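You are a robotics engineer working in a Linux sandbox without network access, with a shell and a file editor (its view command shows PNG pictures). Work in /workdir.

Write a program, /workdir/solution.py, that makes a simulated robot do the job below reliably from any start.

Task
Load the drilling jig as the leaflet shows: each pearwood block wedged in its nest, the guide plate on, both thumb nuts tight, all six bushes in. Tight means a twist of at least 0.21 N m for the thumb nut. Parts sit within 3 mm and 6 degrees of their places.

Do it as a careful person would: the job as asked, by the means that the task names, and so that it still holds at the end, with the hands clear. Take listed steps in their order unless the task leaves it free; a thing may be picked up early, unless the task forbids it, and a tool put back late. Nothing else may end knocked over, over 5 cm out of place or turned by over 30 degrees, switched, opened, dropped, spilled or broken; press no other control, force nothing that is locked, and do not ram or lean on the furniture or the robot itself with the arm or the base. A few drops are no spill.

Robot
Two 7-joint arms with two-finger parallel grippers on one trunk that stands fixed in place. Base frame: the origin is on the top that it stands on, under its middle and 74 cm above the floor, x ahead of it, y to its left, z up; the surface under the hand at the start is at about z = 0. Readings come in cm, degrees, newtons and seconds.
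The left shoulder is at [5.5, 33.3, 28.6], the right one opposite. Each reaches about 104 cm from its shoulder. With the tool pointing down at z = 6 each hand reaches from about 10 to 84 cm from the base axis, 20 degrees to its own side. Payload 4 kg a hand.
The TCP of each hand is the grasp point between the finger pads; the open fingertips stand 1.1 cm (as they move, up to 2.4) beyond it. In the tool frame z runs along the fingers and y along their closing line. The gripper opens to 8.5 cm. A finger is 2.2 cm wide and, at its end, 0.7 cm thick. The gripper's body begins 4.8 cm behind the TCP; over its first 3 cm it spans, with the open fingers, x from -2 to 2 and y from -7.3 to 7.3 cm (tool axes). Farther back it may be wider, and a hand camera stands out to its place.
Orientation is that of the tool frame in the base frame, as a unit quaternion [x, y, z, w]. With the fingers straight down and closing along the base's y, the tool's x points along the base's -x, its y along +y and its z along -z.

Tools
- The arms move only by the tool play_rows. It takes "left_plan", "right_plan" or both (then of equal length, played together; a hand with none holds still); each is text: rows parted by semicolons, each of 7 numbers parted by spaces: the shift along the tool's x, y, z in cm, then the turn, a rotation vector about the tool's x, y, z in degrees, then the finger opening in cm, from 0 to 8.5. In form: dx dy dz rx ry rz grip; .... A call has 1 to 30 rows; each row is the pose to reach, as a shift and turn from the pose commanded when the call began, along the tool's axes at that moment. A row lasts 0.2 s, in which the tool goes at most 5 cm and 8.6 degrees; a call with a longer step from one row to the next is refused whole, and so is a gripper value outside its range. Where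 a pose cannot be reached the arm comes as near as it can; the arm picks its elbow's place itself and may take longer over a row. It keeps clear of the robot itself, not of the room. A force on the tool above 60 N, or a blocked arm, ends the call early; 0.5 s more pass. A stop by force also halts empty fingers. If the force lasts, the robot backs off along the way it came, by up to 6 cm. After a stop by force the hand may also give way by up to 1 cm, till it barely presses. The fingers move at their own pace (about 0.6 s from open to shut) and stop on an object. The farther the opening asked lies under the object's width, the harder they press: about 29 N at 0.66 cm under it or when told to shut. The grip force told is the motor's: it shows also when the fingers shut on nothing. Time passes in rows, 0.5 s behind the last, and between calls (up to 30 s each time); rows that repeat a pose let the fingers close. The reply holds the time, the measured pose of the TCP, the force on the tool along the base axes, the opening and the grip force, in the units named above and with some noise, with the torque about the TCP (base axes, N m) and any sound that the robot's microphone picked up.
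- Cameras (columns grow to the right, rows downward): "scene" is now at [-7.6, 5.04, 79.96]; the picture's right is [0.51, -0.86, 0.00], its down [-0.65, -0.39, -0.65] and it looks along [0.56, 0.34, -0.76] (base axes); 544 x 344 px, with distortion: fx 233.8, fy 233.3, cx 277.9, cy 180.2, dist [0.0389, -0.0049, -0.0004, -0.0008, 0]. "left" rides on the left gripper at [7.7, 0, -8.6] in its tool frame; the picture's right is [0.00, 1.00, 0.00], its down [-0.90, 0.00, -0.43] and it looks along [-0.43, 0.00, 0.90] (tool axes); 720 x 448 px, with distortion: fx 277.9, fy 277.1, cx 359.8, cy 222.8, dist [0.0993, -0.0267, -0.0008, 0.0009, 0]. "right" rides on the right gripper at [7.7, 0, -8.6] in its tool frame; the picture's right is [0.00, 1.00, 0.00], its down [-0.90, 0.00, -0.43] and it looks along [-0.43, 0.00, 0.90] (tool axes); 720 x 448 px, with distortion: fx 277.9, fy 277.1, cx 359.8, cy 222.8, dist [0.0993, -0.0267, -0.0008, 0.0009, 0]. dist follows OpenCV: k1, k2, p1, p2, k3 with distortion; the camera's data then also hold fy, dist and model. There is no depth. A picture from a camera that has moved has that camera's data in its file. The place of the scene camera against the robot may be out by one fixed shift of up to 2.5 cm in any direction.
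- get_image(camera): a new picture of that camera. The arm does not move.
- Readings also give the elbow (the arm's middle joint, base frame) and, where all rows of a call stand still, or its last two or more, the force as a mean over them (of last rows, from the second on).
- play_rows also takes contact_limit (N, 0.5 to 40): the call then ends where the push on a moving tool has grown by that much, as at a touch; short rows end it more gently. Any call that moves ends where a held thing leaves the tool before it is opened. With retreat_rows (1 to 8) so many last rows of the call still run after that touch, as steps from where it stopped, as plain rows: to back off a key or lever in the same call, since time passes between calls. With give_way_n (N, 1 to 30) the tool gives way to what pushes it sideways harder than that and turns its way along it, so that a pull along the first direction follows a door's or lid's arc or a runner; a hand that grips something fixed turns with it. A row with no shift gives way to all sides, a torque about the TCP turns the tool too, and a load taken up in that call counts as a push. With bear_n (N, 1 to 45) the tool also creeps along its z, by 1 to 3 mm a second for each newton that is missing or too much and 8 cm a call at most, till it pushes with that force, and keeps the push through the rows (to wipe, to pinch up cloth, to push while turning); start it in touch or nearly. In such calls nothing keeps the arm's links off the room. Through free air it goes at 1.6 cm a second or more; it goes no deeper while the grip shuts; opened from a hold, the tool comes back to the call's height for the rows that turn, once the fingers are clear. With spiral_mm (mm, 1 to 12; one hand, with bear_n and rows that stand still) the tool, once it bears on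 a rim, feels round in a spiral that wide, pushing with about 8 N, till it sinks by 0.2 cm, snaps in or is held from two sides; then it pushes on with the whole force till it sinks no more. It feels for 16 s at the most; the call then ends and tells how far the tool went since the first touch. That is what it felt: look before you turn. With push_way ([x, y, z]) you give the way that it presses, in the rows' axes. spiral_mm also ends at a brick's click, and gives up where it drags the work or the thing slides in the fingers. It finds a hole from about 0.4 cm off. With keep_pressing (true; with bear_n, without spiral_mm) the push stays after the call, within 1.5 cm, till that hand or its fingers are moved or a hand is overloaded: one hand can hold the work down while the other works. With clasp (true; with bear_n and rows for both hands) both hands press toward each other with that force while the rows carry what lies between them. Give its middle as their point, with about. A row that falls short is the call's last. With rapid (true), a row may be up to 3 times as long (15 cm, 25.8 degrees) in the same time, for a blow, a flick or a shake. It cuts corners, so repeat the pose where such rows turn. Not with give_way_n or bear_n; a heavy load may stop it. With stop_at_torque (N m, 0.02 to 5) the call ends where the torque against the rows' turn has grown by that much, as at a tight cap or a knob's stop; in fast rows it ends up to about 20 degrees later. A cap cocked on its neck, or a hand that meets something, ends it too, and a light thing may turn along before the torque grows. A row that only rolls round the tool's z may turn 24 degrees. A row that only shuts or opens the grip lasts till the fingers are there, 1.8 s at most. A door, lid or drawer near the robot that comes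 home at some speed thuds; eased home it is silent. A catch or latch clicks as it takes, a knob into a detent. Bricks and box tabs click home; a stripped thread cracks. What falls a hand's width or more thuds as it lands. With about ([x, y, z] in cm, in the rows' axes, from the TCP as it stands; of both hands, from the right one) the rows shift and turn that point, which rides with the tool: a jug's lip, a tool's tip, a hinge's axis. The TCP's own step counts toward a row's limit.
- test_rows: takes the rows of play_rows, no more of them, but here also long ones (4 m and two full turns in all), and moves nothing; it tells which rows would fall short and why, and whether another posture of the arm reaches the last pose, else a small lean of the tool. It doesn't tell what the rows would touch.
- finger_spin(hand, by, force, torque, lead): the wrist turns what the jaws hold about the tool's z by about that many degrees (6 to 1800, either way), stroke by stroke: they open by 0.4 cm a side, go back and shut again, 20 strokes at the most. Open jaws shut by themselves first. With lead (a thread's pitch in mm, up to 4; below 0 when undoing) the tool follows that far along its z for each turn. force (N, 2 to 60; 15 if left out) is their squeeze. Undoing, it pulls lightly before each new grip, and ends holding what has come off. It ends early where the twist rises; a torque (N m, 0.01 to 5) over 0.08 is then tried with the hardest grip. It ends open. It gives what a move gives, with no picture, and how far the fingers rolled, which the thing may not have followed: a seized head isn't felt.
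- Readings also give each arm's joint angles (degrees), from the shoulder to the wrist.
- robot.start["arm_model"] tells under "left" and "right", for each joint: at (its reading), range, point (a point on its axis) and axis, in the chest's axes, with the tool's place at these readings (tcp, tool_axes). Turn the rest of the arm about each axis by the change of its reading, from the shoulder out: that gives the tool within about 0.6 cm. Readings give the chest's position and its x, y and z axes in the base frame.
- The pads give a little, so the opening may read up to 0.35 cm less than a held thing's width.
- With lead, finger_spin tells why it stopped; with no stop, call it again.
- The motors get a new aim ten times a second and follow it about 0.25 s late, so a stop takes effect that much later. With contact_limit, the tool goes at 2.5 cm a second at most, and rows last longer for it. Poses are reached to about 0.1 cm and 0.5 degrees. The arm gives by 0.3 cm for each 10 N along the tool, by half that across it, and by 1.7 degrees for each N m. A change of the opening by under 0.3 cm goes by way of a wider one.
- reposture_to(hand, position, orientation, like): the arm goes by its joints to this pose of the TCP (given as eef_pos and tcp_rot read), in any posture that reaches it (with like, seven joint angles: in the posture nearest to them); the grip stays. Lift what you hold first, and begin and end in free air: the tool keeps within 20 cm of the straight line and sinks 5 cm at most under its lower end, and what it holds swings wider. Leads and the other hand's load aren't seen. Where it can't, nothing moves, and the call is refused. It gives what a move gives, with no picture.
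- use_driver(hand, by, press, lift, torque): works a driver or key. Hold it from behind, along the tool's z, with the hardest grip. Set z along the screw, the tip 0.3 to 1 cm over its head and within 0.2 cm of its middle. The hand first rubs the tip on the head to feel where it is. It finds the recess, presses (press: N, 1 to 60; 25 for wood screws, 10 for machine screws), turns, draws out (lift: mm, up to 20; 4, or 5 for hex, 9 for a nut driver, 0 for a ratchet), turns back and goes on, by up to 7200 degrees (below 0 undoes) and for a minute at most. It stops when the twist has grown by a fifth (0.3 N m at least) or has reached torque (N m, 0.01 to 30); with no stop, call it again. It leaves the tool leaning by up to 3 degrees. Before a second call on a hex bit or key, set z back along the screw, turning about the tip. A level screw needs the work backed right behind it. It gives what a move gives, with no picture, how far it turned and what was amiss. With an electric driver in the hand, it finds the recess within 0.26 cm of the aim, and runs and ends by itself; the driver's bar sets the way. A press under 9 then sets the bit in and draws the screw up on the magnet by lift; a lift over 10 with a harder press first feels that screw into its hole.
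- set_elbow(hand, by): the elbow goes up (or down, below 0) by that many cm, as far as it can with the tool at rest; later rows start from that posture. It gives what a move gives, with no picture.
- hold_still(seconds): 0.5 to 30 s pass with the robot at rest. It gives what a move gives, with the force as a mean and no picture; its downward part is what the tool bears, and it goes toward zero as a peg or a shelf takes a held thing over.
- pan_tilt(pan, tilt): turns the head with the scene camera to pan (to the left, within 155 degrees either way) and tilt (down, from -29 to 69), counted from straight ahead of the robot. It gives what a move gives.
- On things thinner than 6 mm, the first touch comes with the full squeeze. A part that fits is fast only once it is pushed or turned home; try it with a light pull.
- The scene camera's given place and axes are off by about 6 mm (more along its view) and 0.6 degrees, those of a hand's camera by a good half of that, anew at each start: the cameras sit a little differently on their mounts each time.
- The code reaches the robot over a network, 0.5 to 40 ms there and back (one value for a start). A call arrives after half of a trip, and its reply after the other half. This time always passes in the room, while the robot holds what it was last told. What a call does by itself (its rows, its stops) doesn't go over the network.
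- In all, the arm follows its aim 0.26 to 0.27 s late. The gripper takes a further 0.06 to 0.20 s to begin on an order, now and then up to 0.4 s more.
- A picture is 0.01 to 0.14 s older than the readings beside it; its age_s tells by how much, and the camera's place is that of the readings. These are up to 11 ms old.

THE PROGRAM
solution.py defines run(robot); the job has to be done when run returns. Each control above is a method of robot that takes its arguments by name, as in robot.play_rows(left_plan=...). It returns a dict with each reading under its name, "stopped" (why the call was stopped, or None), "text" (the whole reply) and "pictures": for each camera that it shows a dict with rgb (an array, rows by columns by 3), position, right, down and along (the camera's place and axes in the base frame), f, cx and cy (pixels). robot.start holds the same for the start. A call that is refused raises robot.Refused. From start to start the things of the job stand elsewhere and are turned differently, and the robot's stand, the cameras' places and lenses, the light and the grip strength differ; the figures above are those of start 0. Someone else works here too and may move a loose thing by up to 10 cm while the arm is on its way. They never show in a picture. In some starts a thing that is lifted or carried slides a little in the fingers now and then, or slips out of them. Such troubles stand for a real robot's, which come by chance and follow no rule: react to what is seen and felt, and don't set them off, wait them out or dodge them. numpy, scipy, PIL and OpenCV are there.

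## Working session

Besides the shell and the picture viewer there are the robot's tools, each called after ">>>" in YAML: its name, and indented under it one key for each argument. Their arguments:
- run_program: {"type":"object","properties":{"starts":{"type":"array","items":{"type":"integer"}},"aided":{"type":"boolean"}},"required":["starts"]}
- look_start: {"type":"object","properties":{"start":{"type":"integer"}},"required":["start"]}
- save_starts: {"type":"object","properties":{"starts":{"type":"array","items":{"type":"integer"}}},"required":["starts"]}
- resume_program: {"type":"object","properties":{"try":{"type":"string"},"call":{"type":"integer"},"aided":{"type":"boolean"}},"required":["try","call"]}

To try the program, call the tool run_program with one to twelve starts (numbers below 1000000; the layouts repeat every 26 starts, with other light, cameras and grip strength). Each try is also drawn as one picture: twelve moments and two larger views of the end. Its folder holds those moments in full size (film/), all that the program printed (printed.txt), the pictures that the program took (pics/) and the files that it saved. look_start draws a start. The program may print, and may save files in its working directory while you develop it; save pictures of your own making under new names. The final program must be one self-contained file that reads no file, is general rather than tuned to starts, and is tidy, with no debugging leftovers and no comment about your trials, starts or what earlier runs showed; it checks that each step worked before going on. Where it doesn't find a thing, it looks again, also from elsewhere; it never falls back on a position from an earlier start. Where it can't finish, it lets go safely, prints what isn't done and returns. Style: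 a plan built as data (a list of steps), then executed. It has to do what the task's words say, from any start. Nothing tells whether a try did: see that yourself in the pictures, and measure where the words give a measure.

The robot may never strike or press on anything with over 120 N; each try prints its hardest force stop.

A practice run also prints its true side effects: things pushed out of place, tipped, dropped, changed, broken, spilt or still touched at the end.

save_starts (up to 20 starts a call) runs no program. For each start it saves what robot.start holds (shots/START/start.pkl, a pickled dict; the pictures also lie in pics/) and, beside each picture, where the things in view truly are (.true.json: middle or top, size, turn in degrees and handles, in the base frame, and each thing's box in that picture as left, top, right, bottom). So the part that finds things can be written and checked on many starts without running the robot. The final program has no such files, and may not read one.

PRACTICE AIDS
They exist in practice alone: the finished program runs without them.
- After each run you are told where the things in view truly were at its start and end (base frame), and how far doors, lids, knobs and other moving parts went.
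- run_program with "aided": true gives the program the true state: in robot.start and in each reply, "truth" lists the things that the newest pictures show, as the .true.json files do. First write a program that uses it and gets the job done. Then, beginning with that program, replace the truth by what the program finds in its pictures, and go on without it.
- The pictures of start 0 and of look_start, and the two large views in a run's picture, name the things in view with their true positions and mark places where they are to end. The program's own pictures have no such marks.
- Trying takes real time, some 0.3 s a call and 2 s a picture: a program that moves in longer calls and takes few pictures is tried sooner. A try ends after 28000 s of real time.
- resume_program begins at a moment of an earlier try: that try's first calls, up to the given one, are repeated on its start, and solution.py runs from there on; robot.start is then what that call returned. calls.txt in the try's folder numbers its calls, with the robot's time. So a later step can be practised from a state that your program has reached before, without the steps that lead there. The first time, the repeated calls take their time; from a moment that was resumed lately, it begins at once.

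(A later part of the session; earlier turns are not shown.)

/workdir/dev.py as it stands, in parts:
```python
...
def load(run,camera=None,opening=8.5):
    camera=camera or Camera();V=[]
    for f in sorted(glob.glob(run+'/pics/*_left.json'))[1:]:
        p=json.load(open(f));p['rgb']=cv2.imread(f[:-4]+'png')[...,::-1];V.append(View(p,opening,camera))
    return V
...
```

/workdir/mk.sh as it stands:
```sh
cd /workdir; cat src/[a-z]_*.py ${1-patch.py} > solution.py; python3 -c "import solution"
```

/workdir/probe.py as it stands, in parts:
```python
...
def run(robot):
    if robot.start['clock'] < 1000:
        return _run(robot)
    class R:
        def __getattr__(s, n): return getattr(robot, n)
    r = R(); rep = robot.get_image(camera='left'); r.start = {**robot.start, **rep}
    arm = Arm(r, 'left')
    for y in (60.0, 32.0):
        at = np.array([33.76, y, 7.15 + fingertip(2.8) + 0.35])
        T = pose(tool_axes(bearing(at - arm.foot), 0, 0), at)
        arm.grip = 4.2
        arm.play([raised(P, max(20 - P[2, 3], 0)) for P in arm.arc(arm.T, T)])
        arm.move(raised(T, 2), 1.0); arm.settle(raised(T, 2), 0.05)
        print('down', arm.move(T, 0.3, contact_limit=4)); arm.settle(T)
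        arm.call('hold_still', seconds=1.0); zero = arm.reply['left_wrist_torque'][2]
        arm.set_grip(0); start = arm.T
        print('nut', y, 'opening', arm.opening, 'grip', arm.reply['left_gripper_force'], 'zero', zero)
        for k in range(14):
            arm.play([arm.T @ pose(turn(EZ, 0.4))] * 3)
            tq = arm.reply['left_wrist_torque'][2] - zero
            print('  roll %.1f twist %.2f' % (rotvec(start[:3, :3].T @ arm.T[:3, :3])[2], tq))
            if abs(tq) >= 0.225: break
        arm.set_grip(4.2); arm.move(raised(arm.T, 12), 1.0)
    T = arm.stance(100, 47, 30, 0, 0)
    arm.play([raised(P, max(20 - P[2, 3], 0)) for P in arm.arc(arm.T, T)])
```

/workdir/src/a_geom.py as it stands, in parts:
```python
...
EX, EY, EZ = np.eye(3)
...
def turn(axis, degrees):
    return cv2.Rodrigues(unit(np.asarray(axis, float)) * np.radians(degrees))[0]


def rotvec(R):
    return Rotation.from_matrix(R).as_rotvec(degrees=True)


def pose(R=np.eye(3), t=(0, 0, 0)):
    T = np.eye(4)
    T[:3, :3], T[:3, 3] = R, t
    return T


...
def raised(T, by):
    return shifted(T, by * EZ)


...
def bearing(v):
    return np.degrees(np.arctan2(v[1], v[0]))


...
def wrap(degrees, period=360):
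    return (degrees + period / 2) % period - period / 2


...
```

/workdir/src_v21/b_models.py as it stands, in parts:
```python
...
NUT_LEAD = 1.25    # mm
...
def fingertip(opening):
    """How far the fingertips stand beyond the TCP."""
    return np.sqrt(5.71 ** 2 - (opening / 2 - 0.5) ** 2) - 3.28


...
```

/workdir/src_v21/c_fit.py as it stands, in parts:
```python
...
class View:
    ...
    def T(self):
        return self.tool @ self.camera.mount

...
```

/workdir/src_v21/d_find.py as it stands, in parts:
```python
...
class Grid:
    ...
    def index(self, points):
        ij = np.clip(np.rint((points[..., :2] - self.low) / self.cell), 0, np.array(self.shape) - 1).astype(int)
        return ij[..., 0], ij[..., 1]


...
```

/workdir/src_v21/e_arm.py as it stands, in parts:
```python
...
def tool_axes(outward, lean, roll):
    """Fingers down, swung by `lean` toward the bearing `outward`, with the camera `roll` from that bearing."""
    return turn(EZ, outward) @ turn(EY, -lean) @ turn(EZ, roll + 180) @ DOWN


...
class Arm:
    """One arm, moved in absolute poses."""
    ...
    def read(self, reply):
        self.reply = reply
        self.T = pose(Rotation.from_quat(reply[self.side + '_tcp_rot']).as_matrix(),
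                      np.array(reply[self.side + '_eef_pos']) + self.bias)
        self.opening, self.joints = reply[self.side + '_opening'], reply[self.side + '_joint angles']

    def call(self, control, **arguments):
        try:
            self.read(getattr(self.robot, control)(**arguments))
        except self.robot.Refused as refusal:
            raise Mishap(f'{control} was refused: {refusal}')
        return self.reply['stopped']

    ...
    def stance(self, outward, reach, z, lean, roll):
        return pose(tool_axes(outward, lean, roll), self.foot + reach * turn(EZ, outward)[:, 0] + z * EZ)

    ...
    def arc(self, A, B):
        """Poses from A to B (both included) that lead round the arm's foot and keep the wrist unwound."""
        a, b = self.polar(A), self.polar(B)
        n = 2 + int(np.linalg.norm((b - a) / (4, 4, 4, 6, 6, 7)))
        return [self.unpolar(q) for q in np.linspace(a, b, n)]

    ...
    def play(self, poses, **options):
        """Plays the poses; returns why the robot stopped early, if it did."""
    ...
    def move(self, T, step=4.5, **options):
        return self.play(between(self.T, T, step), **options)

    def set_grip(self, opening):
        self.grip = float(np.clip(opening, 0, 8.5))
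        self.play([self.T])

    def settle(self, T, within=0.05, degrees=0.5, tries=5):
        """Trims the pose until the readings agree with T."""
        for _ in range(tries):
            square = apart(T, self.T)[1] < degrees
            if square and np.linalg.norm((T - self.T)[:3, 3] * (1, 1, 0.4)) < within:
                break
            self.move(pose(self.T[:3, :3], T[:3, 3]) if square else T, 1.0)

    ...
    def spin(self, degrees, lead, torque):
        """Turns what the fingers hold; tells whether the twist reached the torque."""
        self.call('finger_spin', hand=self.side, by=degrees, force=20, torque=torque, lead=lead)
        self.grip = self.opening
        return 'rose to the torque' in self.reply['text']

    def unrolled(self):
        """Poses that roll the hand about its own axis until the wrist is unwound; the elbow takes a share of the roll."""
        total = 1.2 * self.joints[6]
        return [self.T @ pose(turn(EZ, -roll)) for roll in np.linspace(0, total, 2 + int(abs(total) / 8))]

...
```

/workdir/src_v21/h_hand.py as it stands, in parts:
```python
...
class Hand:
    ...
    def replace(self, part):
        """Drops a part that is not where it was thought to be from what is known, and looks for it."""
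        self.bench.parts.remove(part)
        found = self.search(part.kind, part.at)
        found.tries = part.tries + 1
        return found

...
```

>>> resume_program:
  try: "031_start152"
  call: 1028

```text
start 152: the program ran to its end; ended at 1919 s after 49 calls; force stops 0; side effects: none; picture: runs/033_start152/film.png
truly, at the start (base frame, cm): pearwood block middle [23.2, 72.8, 2.3], turned 20.0 degrees; locking wedge middle [35.6, 81.0, 2.0], turned 62.0 degrees; pearwood block middle [39.6, 66.7, 1.3], turned -87.0 degrees; locking wedge middle [13.0, 78.6, 2.0], turned -177.0 degrees; pearwood block middle [4.9, 48.2, 1.3], turned -93.0 degrees; locking wedge middle [7.1, 68.9, 2.0], turned 47.0 degrees; pearwood block middle [31.8, 69.8, 2.3], turned -49.0 degrees; locking wedge middle [15.0, 85.2, 2.0], turned -28.0 degrees; guide plate middle [22.1, 46.0, 1.7], turned -90.0 degrees; small drill bush middle [6.5, 23.1, 1.1], turned 143.0 degrees; small drill bush middle [14.1, 28.7, 1.1], turned 162.0 degrees; small drill bush middle [25.3, 14.7, 1.1], turned 33.0 degrees; large drill bush middle [42.2, 39.5, 1.1], turned 121.0 degrees; thumb nut middle [36.7, 23.5, 3.0], turned -90.0 degrees; thumb nut middle [36.7, 18.5, 3.0], turned -90.0 degrees; leaflet middle [59.7, 35.9, 13.3], turned -97.0 degrees
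truly, at the end (base frame, cm): pearwood block middle [33.0, 37.5, 3.5], turned 0.0 degrees; locking wedge middle [30.3, 49.1, 5.1], turned 90.0 degrees; pearwood block middle [33.1, 49.2, 4.4], turned -90.0 degrees; locking wedge middle [30.3, 37.4, 3.2], turned 90.0 degrees; pearwood block middle [33.0, 42.8, 4.4], turned 180.0 degrees; locking wedge middle [30.3, 42.9, 5.1], turned 90.0 degrees; pearwood block middle [33.1, 54.5, 3.5], turned -27.0 degrees; locking wedge middle [30.3, 54.4, 3.2], turned -90.0 degrees; guide plate middle [33.8, 46.1, 6.5], turned -90.0 degrees; large drill bush middle [33.8, 54.6, 7.0], turned -25.0 degrees; large drill bush middle [33.8, 37.5, 7.0], turned 150.0 degrees; thumb nut middle [33.8, 32.0, 7.7], turned -90.0 degrees; thumb nut middle [33.8, 60.0, 7.7], turned -25.0 degrees; holly pipe stem middle [30.9, -41.5, 0.5], turned 9.0 degrees; wax cake middle [22.8, -41.0, 1.5], turned -4.0 degrees; purpleheart pipe stem middle [38.9, -41.5, 0.5], turned -8.0 degrees
down None
nut 60.0 opening 2.59 grip 24.6 zero 0.01
  roll 0.5 twist 0.14
  roll 0.6 twist -0.08
  roll 0.9 twist -0.04
  roll 1.3 twist 0.10
  roll 1.6 twist 0.22
  roll 1.7 twist 0.20
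  roll 2.5 twist 0.14
  roll 2.8 twist 0.31
down None
nut 32.0 opening 2.8 grip 25.2 zero -0.02
  roll 0.1 twist 0.03
  roll 0.5 twist -0.03
  roll 1.1 twist 0.11
  roll 1.1 twist 0.03
  roll 1.8 twist 0.07
  roll 2.3 twist -0.06
  roll 2.4 twist -0.09
  roll 3.0 twist -0.10
  roll 3.6 twist 0.11
  roll 3.7 twist -0.01
  roll 4.1 twist -0.02
  roll 4.7 twist -0.11
  roll 4.8 twist -0.09
  roll 5.5 twist 0.03
```

```bash
cd /workdir && python3 - <<'EOF'
s=open('probe.py').read()
a=s.index("        for k in range(14):"); b=s.index("        arm.set_grip(4.2)")
s=s[:a]+'''        def mean():
            v = []
            for _ in range(12):
                arm.call('hold_still', seconds=0.5); v.append(arm.reply['left_wrist_torque'][2])
            return np.mean(v), np.std(v)
        print('  gripped: twist %.2f sd %.2f' % mean(), 'opening', arm.opening, 'force', arm.reply['left_contact_force'])
        for k in range(3):
            stop = arm.play([arm.T @ pose(turn(EZ, 0.5 * n)) for n in range(1, 29)], stop_at_torque=0.22)
            print('  stop:', stop, '| roll %.1f' % rotvec(start[:3, :3].T @ arm.T[:3, :3])[2], 'now', arm.reply['left_wrist_torque'], 'mean %.2f sd %.2f' % mean(), 'opening', arm.opening)
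            if stop: break
        print('  ' + arm.reply['text'][:400].replace('\\n', ' / '))
'''+s[b:]
open('probe.py','w').write(s)
EOF
sh mk.sh probe.py
```

```text
(no output)
```

>>> resume_program:
  try: "031_start152"
  call: 1028

```text
start 152: the program ran to its end; ended at 1969 s after 95 calls; force stops 0; side effects: none; picture: runs/034_start152/film.png
truly, at the start (base frame, cm): pearwood block middle [23.2, 72.8, 2.3], turned 20.0 degrees; locking wedge middle [35.6, 81.0, 2.0], turned 62.0 degrees; pearwood block middle [39.6, 66.7, 1.3], turned -87.0 degrees; locking wedge middle [13.0, 78.6, 2.0], turned -177.0 degrees; pearwood block middle [4.9, 48.2, 1.3], turned -93.0 degrees; locking wedge middle [7.1, 68.9, 2.0], turned 47.0 degrees; pearwood block middle [31.8, 69.8, 2.3], turned -49.0 degrees; locking wedge middle [15.0, 85.2, 2.0], turned -28.0 degrees; guide plate middle [22.1, 46.0, 1.7], turned -90.0 degrees; small drill bush middle [6.5, 23.1, 1.1], turned 143.0 degrees; small drill bush middle [14.1, 28.7, 1.1], turned 162.0 degrees; small drill bush middle [25.3, 14.7, 1.1], turned 33.0 degrees; large drill bush middle [42.2, 39.5, 1.1], turned 121.0 degrees; thumb nut middle [36.7, 23.5, 3.0], turned -90.0 degrees; thumb nut middle [36.7, 18.5, 3.0], turned -90.0 degrees; leaflet middle [59.7, 35.9, 13.3], turned -97.0 degrees
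truly, at the end (base frame, cm): pearwood block middle [33.0, 37.5, 3.5], turned 0.0 degrees; locking wedge middle [30.3, 49.1, 5.1], turned 90.0 degrees; pearwood block middle [33.1, 49.2, 4.4], turned -90.0 degrees; locking wedge middle [30.3, 37.4, 3.2], turned 90.0 degrees; pearwood block middle [33.0, 42.8, 4.4], turned 180.0 degrees; locking wedge middle [30.3, 42.9, 5.1], turned 90.0 degrees; pearwood block middle [33.1, 54.5, 3.5], turned -27.0 degrees; locking wedge middle [30.3, 54.4, 3.2], turned -90.0 degrees; guide plate middle [33.8, 46.1, 6.5], turned -90.0 degrees; large drill bush middle [33.8, 54.6, 7.0], turned -25.0 degrees; large drill bush middle [33.8, 37.5, 7.0], turned 150.0 degrees; thumb nut middle [33.8, 32.0, 7.7], turned -88.0 degrees; thumb nut middle [33.8, 60.0, 7.7], turned -24.0 degrees; holly pipe stem middle [30.9, -41.5, 0.5], turned 9.0 degrees; wax cake middle [22.8, -41.0, 1.5], turned -4.0 degrees; purpleheart pipe stem middle [38.9, -41.5, 0.5], turned -8.0 degrees
down None
nut 60.0 opening 2.6 grip 24.7 zero 0.05
  gripped: twist 0.00 sd 0.09 opening 2.6 force [0.4, -0.4, 0.2]
  stop: stopped in row 4 (left hand): the torque grew by the amount asked; the commanded pose is now the measured one | roll 0.7 now [0.02, 0.06, -0.11] mean 0.06 sd 0.11 opening 2.6
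  clock: 1892.6 / left_eef_pos: [33.86, 60.07, 9.85] / left_tcp_rot: [0.929, 0.369, -0.001, 0.002] / left_contact_force: [0.4, -1.4, 0.5] / left_mean force: [0.21, -0.22, 0.04] / left_wrist_torque: [-0.04, -0.06, 0.1] / left_opening: 2.6 / left_gripper_force: 25.2 / left_joint angles: [-30.9, 28.6, 18.7, 114.9, -14.5, 38.9, 15.6] / left_elbow: [23.06, 43.83, 65.25] / right_eef_pos: [32.09, -32.98, 35.02] / right_tcp_rot:
down None
nut 32.0 opening 2.79 grip 24.6 zero 0.01
  gripped: twist -0.01 sd 0.05 opening 2.79 force [0.0, -4.0, 1.1]
  stop: None | roll 13.8 now [-0.07, -0.02, -0.04] mean -0.13 sd 0.06 opening 2.65
  stop: stopped in row 12 (left hand): the torque grew by the amount asked; the commanded pose is now the measured one | roll 18.7 now [0.07, -0.04, -0.16] mean 0.01 sd 0.12 opening 2.58
  clock: 1959.0 / left_eef_pos: [33.73, 32.0, 9.78] / left_tcp_rot: [0.983, -0.181, -0.001, 0.002] / left_contact_force: [0.4, -0.1, -0.8] / left_mean force: [-0.33, -0.28, 0.08] / left_wrist_torque: [0.02, -0.02, 0.19] / left_opening: 2.58 / left_gripper_force: 24.6 / left_joint angles: [-2.0, 18.4, -4.5, 133.8, 2.7, 28.1, 16.3] / left_elbow: [19.7, 34.05, 68.91] / right_eef_pos: [32.09, -32.98, 35.02] / right_tcp_rot:
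```

```bash
cd /workdir && python3 - <<'EOF'
import pickle,glob
log=pickle.load(open('runs/029_start149/rec.pkl','rb'))[0]
for n,kw,r in log:
    if n=='finger_spin':
        print(kw['by'],kw['torque'],[l for l in r['text'].split('\n') if not l.startswith(('left_','right_','chest','head','clock'))])
EOF
cat > probe.py <<'EOF'


_run = run
def run(robot):
    if robot.start['clock'] < 1000:
        return _run(robot)
    class R:
        def __getattr__(s, n): return getattr(robot, n)
    r = R(); rep = robot.get_image(camera='left'); r.start = {**robot.start, **rep}
    arm = Arm(r, 'left')
    def truth(y):
        rep = robot.get_image(camera='left')
        return [t for t in rep['truth'] if t['name'] == 'thumb nut' and abs(t['centre'][1] - y) < 1]
    def turned(y):
        return [{k: v for k, v in t.items() if 'turn' in k or 'yaw' in k} for t in truth(y)]
    def mean():
        v = []
        for _ in range(16):
            arm.call('hold_still', seconds=0.5); v.append(arm.reply['left_wrist_torque'][2])
        return np.mean(v), np.std(v) / 4
    for y, roll in ((60.0, 0), (32.0, 19)):
        at = np.array([33.76, y, 7.15 + fingertip(2.8) + 0.35])
        T = pose(tool_axes(bearing(at - arm.foot), 0, 0) @ turn(EZ, roll), at)
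        arm.grip = 4.2
        arm.play([raised(P, max(20 - P[2, 3], 0)) for P in arm.arc(arm.T, T)])
        arm.move(raised(T, 2), 1.0); arm.settle(raised(T, 2), 0.05)
        print(truth(y))
        arm.move(T, 0.3, contact_limit=4); arm.settle(T)
        print('nut', y, 'free: %.2f +- %.2f' % mean())
        arm.set_grip(0); start = arm.T
        for k in range(12):
            m = mean()
            print('  roll %.1f twist %.2f +- %.2f' % (rotvec(start[:3, :3].T @ arm.T[:3, :3])[2], *m), arm.opening, turned(y))
            if m[0] > 0.36: break
            arm.play([arm.T @ pose(turn(EZ, 1.0))] * 2)
        arm.set_grip(4.2); arm.move(raised(arm.T, 12), 1.0)
    T = arm.stance(100, 47, 30, 0, 0)
    arm.play([raised(P, max(20 - P[2, 3], 0)) for P in arm.arc(arm.T, T)])
EOF
sh mk.sh probe.py
```

```text
720 0.3 ['fingers rolled: 720.0', 'strokes: 5']
720 0.3 ['fingers rolled: 720.0', 'strokes: 5']
720 0.3 ['fingers rolled: 720.0', 'strokes: 5']
720 0.3 ['fingers rolled: 11.0', 'strokes: 2', 'stopped: the twist at the wrist rose to the torque asked for']
360 0.3 ['fingers rolled: 38.0', 'strokes: 2', 'stopped: the twist at the wrist rose to the torque asked for']
720 0.3 ['fingers rolled: 720.0', 'strokes: 5']
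720 0.3 ['fingers rolled: 720.0', 'strokes: 5']
720 0.3 ['fingers rolled: 720.0', 'strokes: 5']
720 0.3 ['fingers rolled: 45.0', 'strokes: 2', 'stopped: the twist at the wrist rose to the torque asked for']
360 0.3 ['fingers rolled: 11.0', 'strokes: 2', 'stopped: the twist at the wrist rose to the torque asked for']
```

>>> resume_program:
  try: "031_start152"
  call: 1028
  aided: true

```text
start 152: the program ran to its end; ended at 2333 s after 489 calls; force stops 0; side effects: none; picture: runs/035_start152/film.png
truly, at the start (base frame, cm): pearwood block middle [23.2, 72.8, 2.3], turned 20.0 degrees; locking wedge middle [35.6, 81.0, 2.0], turned 62.0 degrees; pearwood block middle [39.6, 66.7, 1.3], turned -87.0 degrees; locking wedge middle [13.0, 78.6, 2.0], turned -177.0 degrees; pearwood block middle [4.9, 48.2, 1.3], turned -93.0 degrees; locking wedge middle [7.1, 68.9, 2.0], turned 47.0 degrees; pearwood block middle [31.8, 69.8, 2.3], turned -49.0 degrees; locking wedge middle [15.0, 85.2, 2.0], turned -28.0 degrees; guide plate middle [22.1, 46.0, 1.7], turned -90.0 degrees; small drill bush middle [6.5, 23.1, 1.1], turned 143.0 degrees; small drill bush middle [14.1, 28.7, 1.1], turned 162.0 degrees; small drill bush middle [25.3, 14.7, 1.1], turned 33.0 degrees; large drill bush middle [42.2, 39.5, 1.1], turned 121.0 degrees; thumb nut middle [36.7, 23.5, 3.0], turned -90.0 degrees; thumb nut middle [36.7, 18.5, 3.0], turned -90.0 degrees; leaflet middle [59.7, 35.9, 13.3], turned -97.0 degrees
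truly, at the end (base frame, cm): pearwood block middle [33.0, 37.5, 3.5], turned 0.0 degrees; locking wedge middle [30.3, 49.1, 5.1], turned 90.0 degrees; pearwood block middle [33.1, 49.2, 4.4], turned -90.0 degrees; locking wedge middle [30.3, 37.4, 3.2], turned 90.0 degrees; pearwood block middle [33.0, 42.8, 4.4], turned 180.0 degrees; locking wedge middle [30.3, 42.9, 5.1], turned 90.0 degrees; pearwood block middle [33.1, 54.5, 3.5], turned -27.0 degrees; locking wedge middle [30.3, 54.4, 3.2], turned -90.0 degrees; guide plate middle [33.8, 46.1, 6.5], turned -90.0 degrees; small drill bush middle [33.8, 41.6, 7.0], turned -34.0 degrees; small drill bush middle [33.8, 50.5, 7.0], turned 60.0 degrees; small drill bush middle [33.8, 48.0, 7.0], turned -75.0 degrees; small drill bush middle [33.8, 44.1, 7.0], turned 138.0 degrees; large drill bush middle [33.8, 54.6, 7.0], turned -25.0 degrees; large drill bush middle [33.8, 37.5, 7.0], turned 150.0 degrees; thumb nut middle [33.8, 32.0, 7.7], turned -98.0 degrees
[{'name': 'thumb nut', 'centre': [33.8, 60.0, 7.7], 'size': [2.8, 2.8, 1.5], 'yaw': -24.0, 'tilt': 0, 'foot_top_z': [7.0, 8.5]}]
nut 60.0 free: -0.00 +- 0.01
  roll -0.0 twist -0.02 +- 0.02 2.58 [{'yaw': -24.0}]
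  roll 0.6 twist 0.07 +- 0.02 2.58 [{'yaw': -24.0}]
  roll 1.6 twist 0.16 +- 0.03 2.58 [{'yaw': -24.0}]
  roll 2.3 twist 0.13 +- 0.02 2.58 [{'yaw': -25.0}]
  roll 3.3 twist 0.19 +- 0.02 2.58 [{'yaw': -26.0}]
  roll 4.4 twist 0.23 +- 0.02 2.58 [{'yaw': -27.0}]
  roll 5.4 twist 0.27 +- 0.03 2.58 [{'yaw': -28.0}]
  roll 6.5 twist 0.19 +- 0.02 2.59 [{'yaw': -29.0}]
  roll 7.4 twist 0.24 +- 0.03 2.59 [{'yaw': -29.0}]
  roll 8.4 twist 0.26 +- 0.02 2.59 [{'yaw': -30.0}]
  roll 9.2 twist 0.22 +- 0.03 2.58 [{'yaw': -31.0}]
  roll 10.3 twist 0.26 +- 0.02 2.59 [{'yaw': -32.0}]
[{'name': 'thumb nut', 'centre': [33.8, 32.0, 7.7], 'size': [2.8, 2.8, 1.5], 'yaw': -90.0, 'tilt': 0, 'foot_top_z': [7.0, 8.5]}]
nut 32.0 free: -0.00 +- 0.00
  roll 0.0 twist -0.06 +- 0.03 2.61 [{'yaw': -89.0}]
  roll 1.1 twist 0.08 +- 0.02 2.61 [{'yaw': -89.0}]
  roll 1.8 twist 0.18 +- 0.02 2.61 [{'yaw': -90.0}]
  roll 2.9 twist 0.14 +- 0.02 2.61 [{'yaw': -91.0}]
  roll 3.6 twist 0.12 +- 0.03 2.61 [{'yaw': -91.0}]
  roll 4.9 twist 0.17 +- 0.02 2.61 [{'yaw': -92.0}]
  roll 5.6 twist 0.18 +- 0.02 2.61 [{'yaw': -93.0}]
  roll 6.8 twist 0.21 +- 0.02 2.61 [{'yaw': -94.0}]
  roll 7.8 twist 0.16 +- 0.02 2.61 [{'yaw': -95.0}]
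  roll 8.6 twist 0.17 +- 0.03 2.61 [{'yaw': -96.0}]
  roll 9.8 twist 0.25 +- 0.02 2.59 [{'yaw': -97.0}]
  roll 10.6 twist 0.20 +- 0.03 2.59 [{'yaw': -98.0}]
```

```bash
cd /workdir && cp final_v21.py solution.py; grep -ln "finger_spin\|\.spin(" ex*.py t*.py e*.py; cat t37.py; for b in 026 028 029; do python3 t37.py $b; done 2>&1 | cut -c1-220 | head -70
```

```text
ex1.py
ex5.py
t35.py
t37.py
e3.py
ex1.py
ex5.py
import pickle,sys,glob,os
for d in sorted(glob.glob('runs/%s*'%sys.argv[1])):
    f=d+'/rec.pkl'
    if not os.path.exists(f): continue
    try: L=pickle.load(open(f,'rb'))[0]
    except Exception as e: continue
    seq=[];last=-99;g=[]
    for i,(n,k,r) in enumerate(L):
        if n=='finger_spin':
            if i-last>9: seq.append([])
            last=i
            seq[-1].append('%d%s@%.1f'%(r.get('fingers rolled') or 0,'T' if 'rose to the torque' in r['text'] else '',r['left_eef_pos'][2]))
        if r.get('left_gripper_force'): g.append(r['left_gripper_force'])
    if seq: print(d[5:],'g%.0f'%sorted(g)[int(.9*len(g))],' | '.join(' '.join(s) for s in seq[:3]))
026_start104 g42 720@10.2 720@9.5 720@9.5 11T@9.7 2T@9.8 | 720@10.2 720@9.5 720@9.4 20T@9.7 17T@9.7
026_start107 g42 720@10.2 720@9.4 720@9.5 21T@9.7 1T@9.7 | 720@10.3 720@9.6 720@9.5 11T@9.8 10T@9.7
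026_start111 g21 720@10.2 720@9.5 720@9.4 483@9.9 412T@9.9 1T@9.7 | 720@10.3 720@9.5 720@9.6 45T@9.8 60@9.8 220T@10.0 60@9.9 138T@9.8 60@9.7 220T@9.9 | -790@10.1 -720@10.4 -720@10.7 -360@11.3
026_start116 g25 720@10.3 720@9.5 720@9.5 44T@9.8 60@9.8 110T@9.8 22T@9.8 | 720@10.4 720@9.6 720@9.5 373T@10.1 49T@9.8
026_start118 g25 720@10.2 720@9.6 720@9.5 44T@9.7 60@9.7 45T@9.7 1T@9.7 | 720@10.3 720@9.6 681T@9.5 2T@9.9
026_start121 g38 720@10.4 720@9.5 694T@9.5 1T@9.8 | 720@10.2 720@9.6 720@9.5 1T@9.8 0T@9.8
026_start128 g20 720@10.4 720@9.6 720@9.6 21T@9.9 60@9.9 720@10.0 1T@9.9 60@10.0 327T@9.9 60@9.9 | -403@10.2 -860@10.7 -710@10.9 -730@11.2 -540@11.8 | -874@11.7 0@11.7 0@11.7 0@11.7 0@11.7
028_start127 g30 720@10.4 720@9.7 720@9.7 11T@9.9 22T@9.9 | 720@10.4 720@9.6 720@9.5 21T@9.8 1T@10.0
028_start128 g20 720@10.2 720@9.6 720@9.5 2T@9.9 283T@10.1 | 720@10.5 720@9.7 720@9.8 55T@9.8 130T@9.9
028_start131 g39 720@10.4 720@9.7 720@9.7 45T@9.9 2T@10.0 | 720@10.3 720@9.7 720@9.8 21T@10.0 1T@9.9
028_start132 g24 720@10.3 720@9.6 720@9.7 11T@9.7 44T@9.9 | 720@10.2 720@9.6 720@9.5 21T@9.8 1T@9.8
028_start134 g21 720@10.3 720@9.6 720@9.7 11T@9.7 38T@9.7 | 720@10.3 720@9.6 720@9.7 94T@10.0 360@10.3 38T@9.9
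028_start135 g29 720@10.2 720@9.5 720@9.6 1T@9.8 22T@9.8 | 720@10.2 720@9.7 720@9.8 27T@9.8 1T@9.7
028_start138 g37 720@10.3 720@9.7 720@9.5 10T@9.8 1T@9.8 | 720@10.6 720@10.2 720@9.9 2T@10.2 28T@10.3
028_start141 g21 720@10.0 720@9.8 720@9.5 45T@9.9 2T@9.8 | 720@10.3 720@9.6 720@9.8 45T@9.9 11T@10.0
029_start136 g41 720@10.2 720@9.8 720@9.8 1T@9.9 21T@9.9 | 720@10.2 720@9.8 720@9.6 10T@9.9 16T@9.9
029_start139 g39 720@10.3 720@9.7 720@9.5 11T@10.0 1T@9.9 | 720@10.4 720@9.6 720@9.7 10T@9.9 1T@10.0
029_start140 g43 720@10.4 720@9.6 720@9.4 22T@9.9 1T@9.9 | 720@10.3 720@9.9 720@9.6 55T@9.9 22T@10.0
029_start143 g36 720@10.2 720@9.4 720@9.5 16T@9.8 53T@9.8 | 720@10.1 720@9.6 720@9.5 2T@9.8 44T@9.8
029_start145 g31 720@10.4 720@9.7 720@9.7 11T@9.8 45T@9.8 | 720@10.7 720@9.8 720@9.9 11T@10.2 1T@10.2
029_start146 g22 720@10.2 720@9.6 720@9.8 21T@9.8 220T@9.7 | 720@10.3 720@9.6 720@9.5 45T@9.9 360@10.1 2T@9.8
029_start148 g37 720@10.0 720@9.6 720@9.6 54T@9.7 17T@9.7 | 720@10.2 720@9.6 720@9.6 26T@9.9 1T@9.9
029_start149 g34 720@10.5 720@9.9 720@9.9 11T@10.2 38T@10.2 | 720@10.3 720@9.8 720@9.5 45T@9.8 11T@9.9
```

```bash
cd /workdir && grep -l -i "twist\|spin" runs/0[01]*/printed.txt | head -20; grep -h -i "twist\|spin\|crack" runs/00*/printed.txt | cut -c1-260 | head -40
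```

```text
runs/008_start23/printed.txt
spin [33.7  31.92 10.56] [ 0.8 -0.4 -0.7] [0.0, 0.01, -0.01] 4.22 0.1 ['fingers rolled: 720.0', 'strokes: 6']
spin [33.68 31.93 10.41] [-0.2  0.3 -0.2] [0.0, 0.02, -0.01] 4.28 0.0 ['fingers rolled: 720.0', 'strokes: 6']
spin [33.66 31.94 10.31] [0.3 0.6 0.1] [0.03, -0.02, -0.03] 4.12 0.1 ['fingers rolled: 532.0', 'strokes: 6', 'stopped: the twist at the wrist rose to the torque asked for']
spin [33.68 31.94 10.31] [ 0.6  0.7 -1.3] [0.01, -0.01, 0.01] 3.91 0.1 ['fingers rolled: 1.0', 'strokes: 2', 'stopped: the twist at the wrist rose to the torque asked for']
```

```bash
cd /workdir && python3 - <<'EOF'
s=open('probe.py').read()
a=s.index("    def turned(y):")
s=s[:a]+'''    def yaw(y):
        return [t['yaw'] for t in truth(y)]
    def mean(n=8):
        v = []
        for _ in range(n):
            arm.call('hold_still', seconds=0.5); v.append(arm.reply['left_wrist_torque'][2])
        return np.mean(v), np.std(v)
    def come(y, roll):
        at = np.array([33.76, y, 7.15 + fingertip(2.8) + 0.35])
        T = pose(tool_axes(bearing(at - arm.foot), 0, 0) @ turn(EZ, roll), at)
        arm.grip = 4.2
        arm.play([raised(P, max(20 - P[2, 3], 0)) for P in arm.arc(arm.T, T)])
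        arm.move(raised(T, 2), 1.0); arm.settle(raised(T, 2), 0.05)
        arm.move(T, 0.3, contact_limit=4); arm.settle(T)
        return T
    def notes():
        return [l for l in arm.reply['text'].split('\\n') if not l.startswith(('left_', 'right_', 'chest', 'head', 'clock'))]
    come(60.0, 0); arm.set_grip(0); start = arm.T
    for step in [-4] * 14 + [4] * 26:
        arm.play([arm.T @ pose(turn(EZ, step * f)) for f in (0.33, 0.67, 1)])
        first, heard = arm.reply['left_wrist_torque'][2], notes()
        print('%.0f first %.2f mean %.2f sd %.2f' % (rotvec(start[:3, :3].T @ arm.T[:3, :3])[2], first, *mean()), arm.opening, yaw(60), heard or '')
    arm.set_grip(4.2); arm.move(raised(arm.T, 12), 1.0)
    T = come(32.0, 19)
    for torque in (0.21, 0.25, 0.3, 0.3, 0.35, 0.4, 0.5, 0.7, 1.0):
        arm.spin(120, NUT_LEAD, torque)
        print(torque, notes(), yaw(32))
        arm.play(arm.unrolled()); arm.settle(pose(arm.T[:3, :3], T[:3, 3]), 0.1, 1)
    arm.set_grip(4.2); arm.move(raised(arm.T, 12), 1.0)
'''
open('probe.py','w').write(s)
EOF
sh mk.sh probe.py
```

```text
(no output)
```

>>> resume_program:
  try: "031_start152"
  call: 1028
  aided: true

```text
start 152: the program ran to its end; ended at 2403 s after 468 calls; force stops 0; side effects: none; picture: runs/036_start152/film.png
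truly, at the start (base frame, cm): pearwood block middle [23.2, 72.8, 2.3], turned 20.0 degrees; locking wedge middle [35.6, 81.0, 2.0], turned 62.0 degrees; pearwood block middle [39.6, 66.7, 1.3], turned -87.0 degrees; locking wedge middle [13.0, 78.6, 2.0], turned -177.0 degrees; pearwood block middle [4.9, 48.2, 1.3], turned -93.0 degrees; locking wedge middle [7.1, 68.9, 2.0], turned 47.0 degrees; pearwood block middle [31.8, 69.8, 2.3], turned -49.0 degrees; locking wedge middle [15.0, 85.2, 2.0], turned -28.0 degrees; guide plate middle [22.1, 46.0, 1.7], turned -90.0 degrees; small drill bush middle [6.5, 23.1, 1.1], turned 143.0 degrees; small drill bush middle [14.1, 28.7, 1.1], turned 162.0 degrees; small drill bush middle [25.3, 14.7, 1.1], turned 33.0 degrees; large drill bush middle [42.2, 39.5, 1.1], turned 121.0 degrees; thumb nut middle [36.7, 23.5, 3.0], turned -90.0 degrees; thumb nut middle [36.7, 18.5, 3.0], turned -90.0 degrees; leaflet middle [59.7, 35.9, 13.3], turned -97.0 degrees
truly, at the end (base frame, cm): pearwood block middle [33.0, 37.5, 3.5], turned 0.0 degrees; locking wedge middle [30.3, 49.1, 5.1], turned 90.0 degrees; pearwood block middle [33.1, 49.2, 4.4], turned -90.0 degrees; locking wedge middle [30.3, 37.4, 3.2], turned 90.0 degrees; pearwood block middle [33.0, 42.8, 4.4], turned 180.0 degrees; locking wedge middle [30.3, 42.9, 5.1], turned 90.0 degrees; pearwood block middle [33.1, 54.5, 3.5], turned -27.0 degrees; locking wedge middle [30.3, 54.4, 3.2], turned -90.0 degrees; guide plate middle [33.8, 46.1, 6.5], turned -90.0 degrees; large drill bush middle [33.8, 54.6, 7.0], turned -25.0 degrees; large drill bush middle [33.8, 37.5, 7.0], turned 150.0 degrees; thumb nut middle [33.8, 32.0, 7.7], turned -93.0 degrees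; thumb nut middle [33.8, 60.0, 7.7], turned -23.0 degrees; leaflet middle [59.7, 35.9, 13.3], turned -97.0 degrees; holly pipe bowl middle [33.5, 9.5, 1.8], turned -10.0 degrees; purpleheart pipe bowl middle [24.5, 9.5, 1.8], turned 7.0 degrees
joints allow a turn about the tool's z of: [260.0, -220.0]"]
-12 first 0.04 mean -0.07 sd 0.07 2.76 [-24.0] ["left joints allow a turn about the tool's z of: [250.0, -230.0]"]
-8 first -0.09 mean -0.11 sd 0.06 2.65 [-23.0] ["left joints allow a turn about the tool's z of: [250.0, -230.0]"]
-4 first -0.11 mean -0.12 sd 0.03 2.63 [-22.0] ["left joints allow a turn about the tool's z of: [240.0, -240.0]"]
-0 first 0.26 mean 0.16 sd 0.10 2.6 [-22.0] ["left joints allow a turn about the tool's z of: [240.0, -240.0]"]
3 first 0.33 mean 0.20 sd 0.06 2.64 [-23.0] ["left joints allow a turn about the tool's z of: [240.0, -240.0]"]
7 first 0.26 mean 0.21 sd 0.06 2.68 [-24.0] ["left joints allow a turn about the tool's z of: [230.0, -250.0]"]
12 first 0.12 mean 0.16 sd 0.07 2.71 [-24.0] ["left joints allow a turn about the tool's z of: [230.0, -250.0]"]
15 first 0.24 mean 0.14 sd 0.08 2.75 [] ["left joints allow a turn about the tool's z of: [220.0, -260.0]"]
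20 first 0.16 mean 0.10 sd 0.08 2.8 [] ["left joints allow a turn about the tool's z of: [220.0, -260.0]"]
23 first 0.17 mean 0.02 sd 0.05 2.8 [] ["left joints allow a turn about the tool's z of: [220.0, -260.0]"]
28 first 0.06 mean -0.04 sd 0.07 2.8 [] ["left joints allow a turn about the tool's z of: [210.0, -270.0]"]
32 first 0.03 mean -0.04 sd 0.07 2.77 [] ["left joints allow a turn about the tool's z of: [210.0, -270.0]"]
36 first -0.01 mean -0.09 sd 0.06 2.71 [] ["left joints allow a turn about the tool's z of: [200.0, -280.0]"]
40 first -0.11 mean -0.12 sd 0.05 2.65 [] ["left joints allow a turn about the tool's z of: [200.0, -280.0]"]
44 first 0.05 mean -0.07 sd 0.08 2.59 [-23.0] ["left joints allow a turn about the tool's z of: [200.0, -280.0]"]
47 first 0.32 mean 0.23 sd 0.02 2.61 [-24.0] ["left joints allow a turn about the tool's z of: [190.0, -290.0]"]
0.21 ['fingers rolled: 1.0', 'strokes: 2', 'stopped: the twist at the wrist rose to the torque asked for'] [-91.0]
0.25 ['fingers rolled: 11.0', 'strokes: 2', 'stopped: the twist at the wrist rose to the torque asked for'] [-91.0]
0.3 ['fingers rolled: 11.0', 'strokes: 2', 'stopped: the twist at the wrist rose to the torque asked for'] [-91.0]
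0.3 ['fingers rolled: 120.0', 'strokes: 3'] [-91.0]
0.35 ['fingers rolled: 120.0', 'strokes: 3'] [-92.0]
0.4 ['fingers rolled: 120.0', 'strokes: 2'] [-92.0]
0.5 ['fingers rolled: 120.0', 'strokes: 2'] [-93.0]
0.7 ['fingers rolled: 120.0', 'strokes: 2'] [-93.0]
1.0 ['fingers rolled: 120.0', 'strokes: 2'] [-93.0]
```

```bash
cd /workdir && cp final_v21.py solution.py
```

```text
(no output)
```

```bash
cd /workdir && sed 's/\["left joints.*//' runs/036_start152/printed.txt | head -45
```

```text
-3 first -0.42 mean -0.17 sd 0.07 2.63 [-23.0] 
-8 first -0.31 mean -0.12 sd 0.04 2.69 [-21.0] 
-12 first -0.29 mean -0.11 sd 0.03 2.7 [-20.0] 
-16 first -0.20 mean -0.05 sd 0.08 2.76 [-19.0] 
-20 first -0.17 mean -0.01 sd 0.08 2.76 [-19.0] 
-24 first -0.15 mean -0.01 sd 0.06 2.8 [-18.0] 
-28 first -0.08 mean 0.01 sd 0.09 2.8 [-18.0] 
-32 first 0.04 mean 0.07 sd 0.06 2.8 [-18.0] 
-36 first -0.06 mean 0.10 sd 0.07 2.76 [-18.0] 
-40 first 0.05 mean 0.08 sd 0.02 2.75 [-18.0] 
-44 first 0.07 mean 0.18 sd 0.07 2.68 [-19.0] 
-48 first 0.02 mean 0.10 sd 0.07 2.61 [-19.0] 
-51 first -0.31 mean -0.10 sd 0.06 2.61 [-17.0] 
-56 first -0.12 mean -0.05 sd 0.03 2.61 [-13.0] 
-53 first 0.18 mean 0.08 sd 0.05 2.61 [-15.0] 
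-49 first 0.37 mean 0.09 sd 0.08 2.61 [-19.0] 
-45 first 0.39 mean 0.18 sd 0.06 2.63 [-22.0] 
-41 first 0.37 mean 0.15 sd 0.06 2.64 [-23.0] 
-37 first 0.25 mean 0.13 sd 0.07 2.75 [-24.0] 
-32 first 0.15 mean 0.14 sd 0.06 2.79 [-24.0] 
-29 first 0.20 mean 0.15 sd 0.06 2.79 [-24.0] 
-24 first 0.18 mean 0.11 sd 0.06 2.81 [-24.0] 
-20 first 0.10 mean 0.01 sd 0.05 2.81 [-24.0] 
-16 first 0.03 mean -0.01 sd 0.03 2.76 [-24.0] 
-12 first 0.04 mean -0.07 sd 0.07 2.76 [-24.0] 
-8 first -0.09 mean -0.11 sd 0.06 2.65 [-23.0] 
-4 first -0.11 mean -0.12 sd 0.03 2.63 [-22.0] 
-0 first 0.26 mean 0.16 sd 0.10 2.6 [-22.0] 
3 first 0.33 mean 0.20 sd 0.06 2.64 [-23.0] 
7 first 0.26 mean 0.21 sd 0.06 2.68 [-24.0] 
12 first 0.12 mean 0.16 sd 0.07 2.71 [-24.0] 
15 first 0.24 mean 0.14 sd 0.08 2.75 [] 
20 first 0.16 mean 0.10 sd 0.08 2.8 [] 
23 first 0.17 mean 0.02 sd 0.05 2.8 [] 
28 first 0.06 mean -0.04 sd 0.07 2.8 [] 
32 first 0.03 mean -0.04 sd 0.07 2.77 [] 
36 first -0.01 mean -0.09 sd 0.06 2.71 [] 
40 first -0.11 mean -0.12 sd 0.05 2.65 [] 
44 first 0.05 mean -0.07 sd 0.08 2.59 [-23.0] 
47 first 0.32 mean 0.23 sd 0.02 2.61 [-24.0] 
0.21 ['fingers rolled: 1.0', 'strokes: 2', 'stopped: the twist at the wrist rose to the torque asked for'] [-91.0]
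0.25 ['fingers rolled: 11.0', 'strokes: 2', 'stopped: the twist at the wrist rose to the torque asked for'] [-91.0]
0.3 ['fingers rolled: 11.0', 'strokes: 2', 'stopped: the twist at the wrist rose to the torque asked for'] [-91.0]
0.3 ['fingers rolled: 120.0', 'strokes: 3'] [-91.0]
0.35 ['fingers rolled: 120.0', 'strokes: 3'] [-92.0]
```

```bash
cd /workdir && grep -n finger_spin runs/029_start140/calls.txt | tail -2; python3 - <<'EOF'
import pickle
L=pickle.load(open('/workdir/runs/029_start140/rec.pkl','rb'))[0]
k=max(i for i,l in enumerate(L) if l[0]=='finger_spin')
for i in range(k-1,k+6): print(i+1,L[i][0],L[i][2].get('clock'),L[i][2].get('left_eef_pos'))
s=open('/workdir/probe.py').read()
s=s.replace("< 1000","< 500")
a=s.index("    def come(y, roll):")
s=s[:a]+'''    def come(y, flat):
        at = np.array([33.76, y, 7.15 + fingertip(2.8) + 0.35])
        out = bearing(at - arm.foot)
        T = pose(tool_axes(out + wrap(flat + 22.5 - out, 45), 0, 0), at)
        arm.grip = 4.2
        arm.play([raised(P, max(20 - P[2, 3], 0)) for P in arm.arc(arm.T, T)])
        arm.move(raised(T, 2), 1.0); arm.settle(raised(T, 2), 0.05)
        return T
    def notes():
        return [l for l in arm.reply['text'].split('\\n') if not l.startswith(('left', 'right', 'chest', 'head', 'clock'))]
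    for y, way in ((60.0, 1), (32.0, -1)):
        come(y, 0); T = come(y, yaw(y)[0]); first = yaw(y)
        arm.move(T, 0.3, contact_limit=4); arm.settle(T)
        arm.set_grip(0); start = arm.T
        print('nut', y, first, 'grip', arm.reply['left_gripper_force'], arm.opening, arm.reply['left_wrist_torque'][2], yaw(y))
        for step in ([2] * 16 if way > 0 else [-2] * 16 + [2] * 18):
            arm.play([arm.T @ pose(turn(EZ, step * f)) for f in (0.5, 1)])
            print('%.0f first %.2f' % (rotvec(start[:3, :3].T @ arm.T[:3, :3])[2], arm.reply['left_wrist_torque'][2]), arm.opening, yaw(y), notes() or '')
        if way > 0:
            for torque in (0.5, 1.0, 1.0):
                arm.spin(120, NUT_LEAD, torque)
                print(torque, notes(), yaw(y))
                arm.play(arm.unrolled()); arm.settle(pose(arm.T[:3, :3], T[:3, 3]), 0.1, 1)
        arm.set_grip(4.2); arm.move(raised(arm.T, 12), 1.0)
'''
open('/workdir/probe.py','w').write(s)
EOF
grep -m1 mount runs/029_start140/log.txt; sh mk.sh probe.py
```

```text
644:644 1239.2 s finger_spin
646:646 1253.7 s finger_spin
645 play_rows 1240.7 [33.75, 32.01, 9.99]
646 finger_spin 1253.7 [33.77, 31.99, 9.99]
647 play_rows 1254.7 [33.71, 32.13, 12.37]
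648 set_elbow 1256.2 [33.7, 32.08, 12.35]
649 test_rows None None
650 play_rows 1257.7 [33.78, 31.91, 14.88]
651 get_image None None
c76 p31 t133 r353 mount [0.23, 0.17, 0.14] [-0.05, 0.04, 0.16] jig [33.79, 46.06, -0.0] 0.04
```

>>> resume_program:
  try: "029_start140"
  call: 650
  aided: true

```text
start 140: the program crashed; ended at 1267 s after 9 calls; force stops 0; side effects: none; picture: runs/037_start140/film.png
truly, at the start (base frame, cm): pearwood block middle [9.0, 63.4, 2.3], turned 6.0 degrees; locking wedge middle [42.1, 92.0, 2.0], turned -48.0 degrees; pearwood block middle [7.7, 85.1, 1.3], turned 135.0 degrees; locking wedge middle [22.3, 65.1, 2.0], turned 74.0 degrees; pearwood block middle [46.6, 81.1, 1.3], turned -146.0 degrees; locking wedge middle [16.6, 67.9, 2.0], turned 25.0 degrees; pearwood block middle [40.0, 71.4, 2.3], turned -80.0 degrees; locking wedge middle [26.1, 92.1, 2.0], turned 9.0 degrees; guide plate middle [22.1, 46.0, 1.7], turned -90.0 degrees; small drill bush middle [26.7, 46.1, 1.1], turned 109.0 degrees; small drill bush middle [17.0, 32.0, 1.1], turned -17.0 degrees; small drill bush middle [40.3, 29.1, 1.1], turned -6.0 degrees; small drill bush middle [43.0, 19.5, 1.1], turned -133.0 degrees; large drill bush middle [30.1, 32.4, 1.9], turned -176.0 degrees; large drill bush middle [45.5, 29.3, 1.1], turned -172.0 degrees; thumb nut middle [36.7, 23.5, 3.0], turned -90.0 degrees
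truly, at the end (base frame, cm): pearwood block middle [33.1, 54.5, 3.5], turned 161.0 degrees; locking wedge middle [30.3, 37.5, 3.2], turned -90.0 degrees; pearwood block middle [33.0, 49.2, 4.4], turned 90.0 degrees; locking wedge middle [30.3, 54.6, 3.2], turned 90.0 degrees; pearwood block middle [33.0, 42.8, 4.4], turned 180.0 degrees; locking wedge middle [30.3, 49.2, 5.1], turned 90.0 degrees; pearwood block middle [33.0, 37.5, 3.5], turned -176.0 degrees; locking wedge middle [30.3, 42.8, 5.1], turned 90.0 degrees; guide plate middle [33.7, 46.0, 6.5], turned -90.0 degrees; small drill bush middle [26.7, 46.1, 1.1], turned 109.0 degrees; small drill bush middle [17.0, 32.0, 1.1], turned -17.0 degrees; small drill bush middle [40.3, 29.1, 1.1], turned -6.0 degrees; small drill bush middle [43.0, 19.5, 1.1], turned -133.0 degrees; large drill bush middle [44.4, 38.4, 1.1], turned -172.0 degrees; large drill bush middle [45.5, 29.3, 1.1], turned -172.0 degrees; thumb nut middle [33.8, 32.0, 7.7], turned -113.0 degrees
Traceback (most recent call last):
  File "solution.py", line 2189, in run
    come(y, 0); T = come(y, yaw(y)[0]); first = yaw(y)
                            ~~~~~~^^^
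IndexError: list index out of range
```

```bash
cd /workdir && cp final_v21.py solution.py; cat runs/037_start140/printed.txt | head -30
```

```text
Traceback (most recent call last):
  File "solution.py", line 2189, in run
    come(y, 0); T = come(y, yaw(y)[0]); first = yaw(y)
                            ~~~~~~^^^
IndexError: list index out of range
```

```bash
cd /workdir && python3 - <<'EOF'
s=open('/workdir/probe.py').read()
a=s.index("    for y, way in")
s=s[:a]+'''    for y, flat in ((32.0, -113), (60.0, None)):
        for guess in (0, 15, 30):
            if flat is None:
                come(y, guess); flat = (yaw(y) or [None])[0]
        T = come(y, flat or 0)
        arm.move(T, 0.3, contact_limit=4); arm.settle(T)
        arm.set_grip(0); start = arm.T
        print('nut', y, flat, 'grip', arm.reply['left_gripper_force'], arm.opening, arm.reply['left_wrist_torque'][2], yaw(y))
        for step in ([2] * 14 if y < 40 else [-2] * 14 + [2] * 18):
            arm.play([arm.T @ pose(turn(EZ, step * f)) for f in (0.5, 1)])
            print('%.0f first %.2f' % (rotvec(start[:3, :3].T @ arm.T[:3, :3])[2], arm.reply['left_wrist_torque'][2]), arm.opening, yaw(y), notes() or '')
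        if y < 40:
            for torque in (0.5, 1.0, 1.0):
                arm.spin(120, NUT_LEAD, torque)
                print(torque, notes(), yaw(y))
                arm.play(arm.unrolled()); arm.settle(pose(arm.T[:3, :3], T[:3, 3]), 0.1, 1)
        arm.set_grip(4.2); arm.move(raised(arm.T, 12), 1.0)
'''
open('/workdir/probe.py','w').write(s)
EOF
sh mk.sh probe.py
```

```text
(no output)
```

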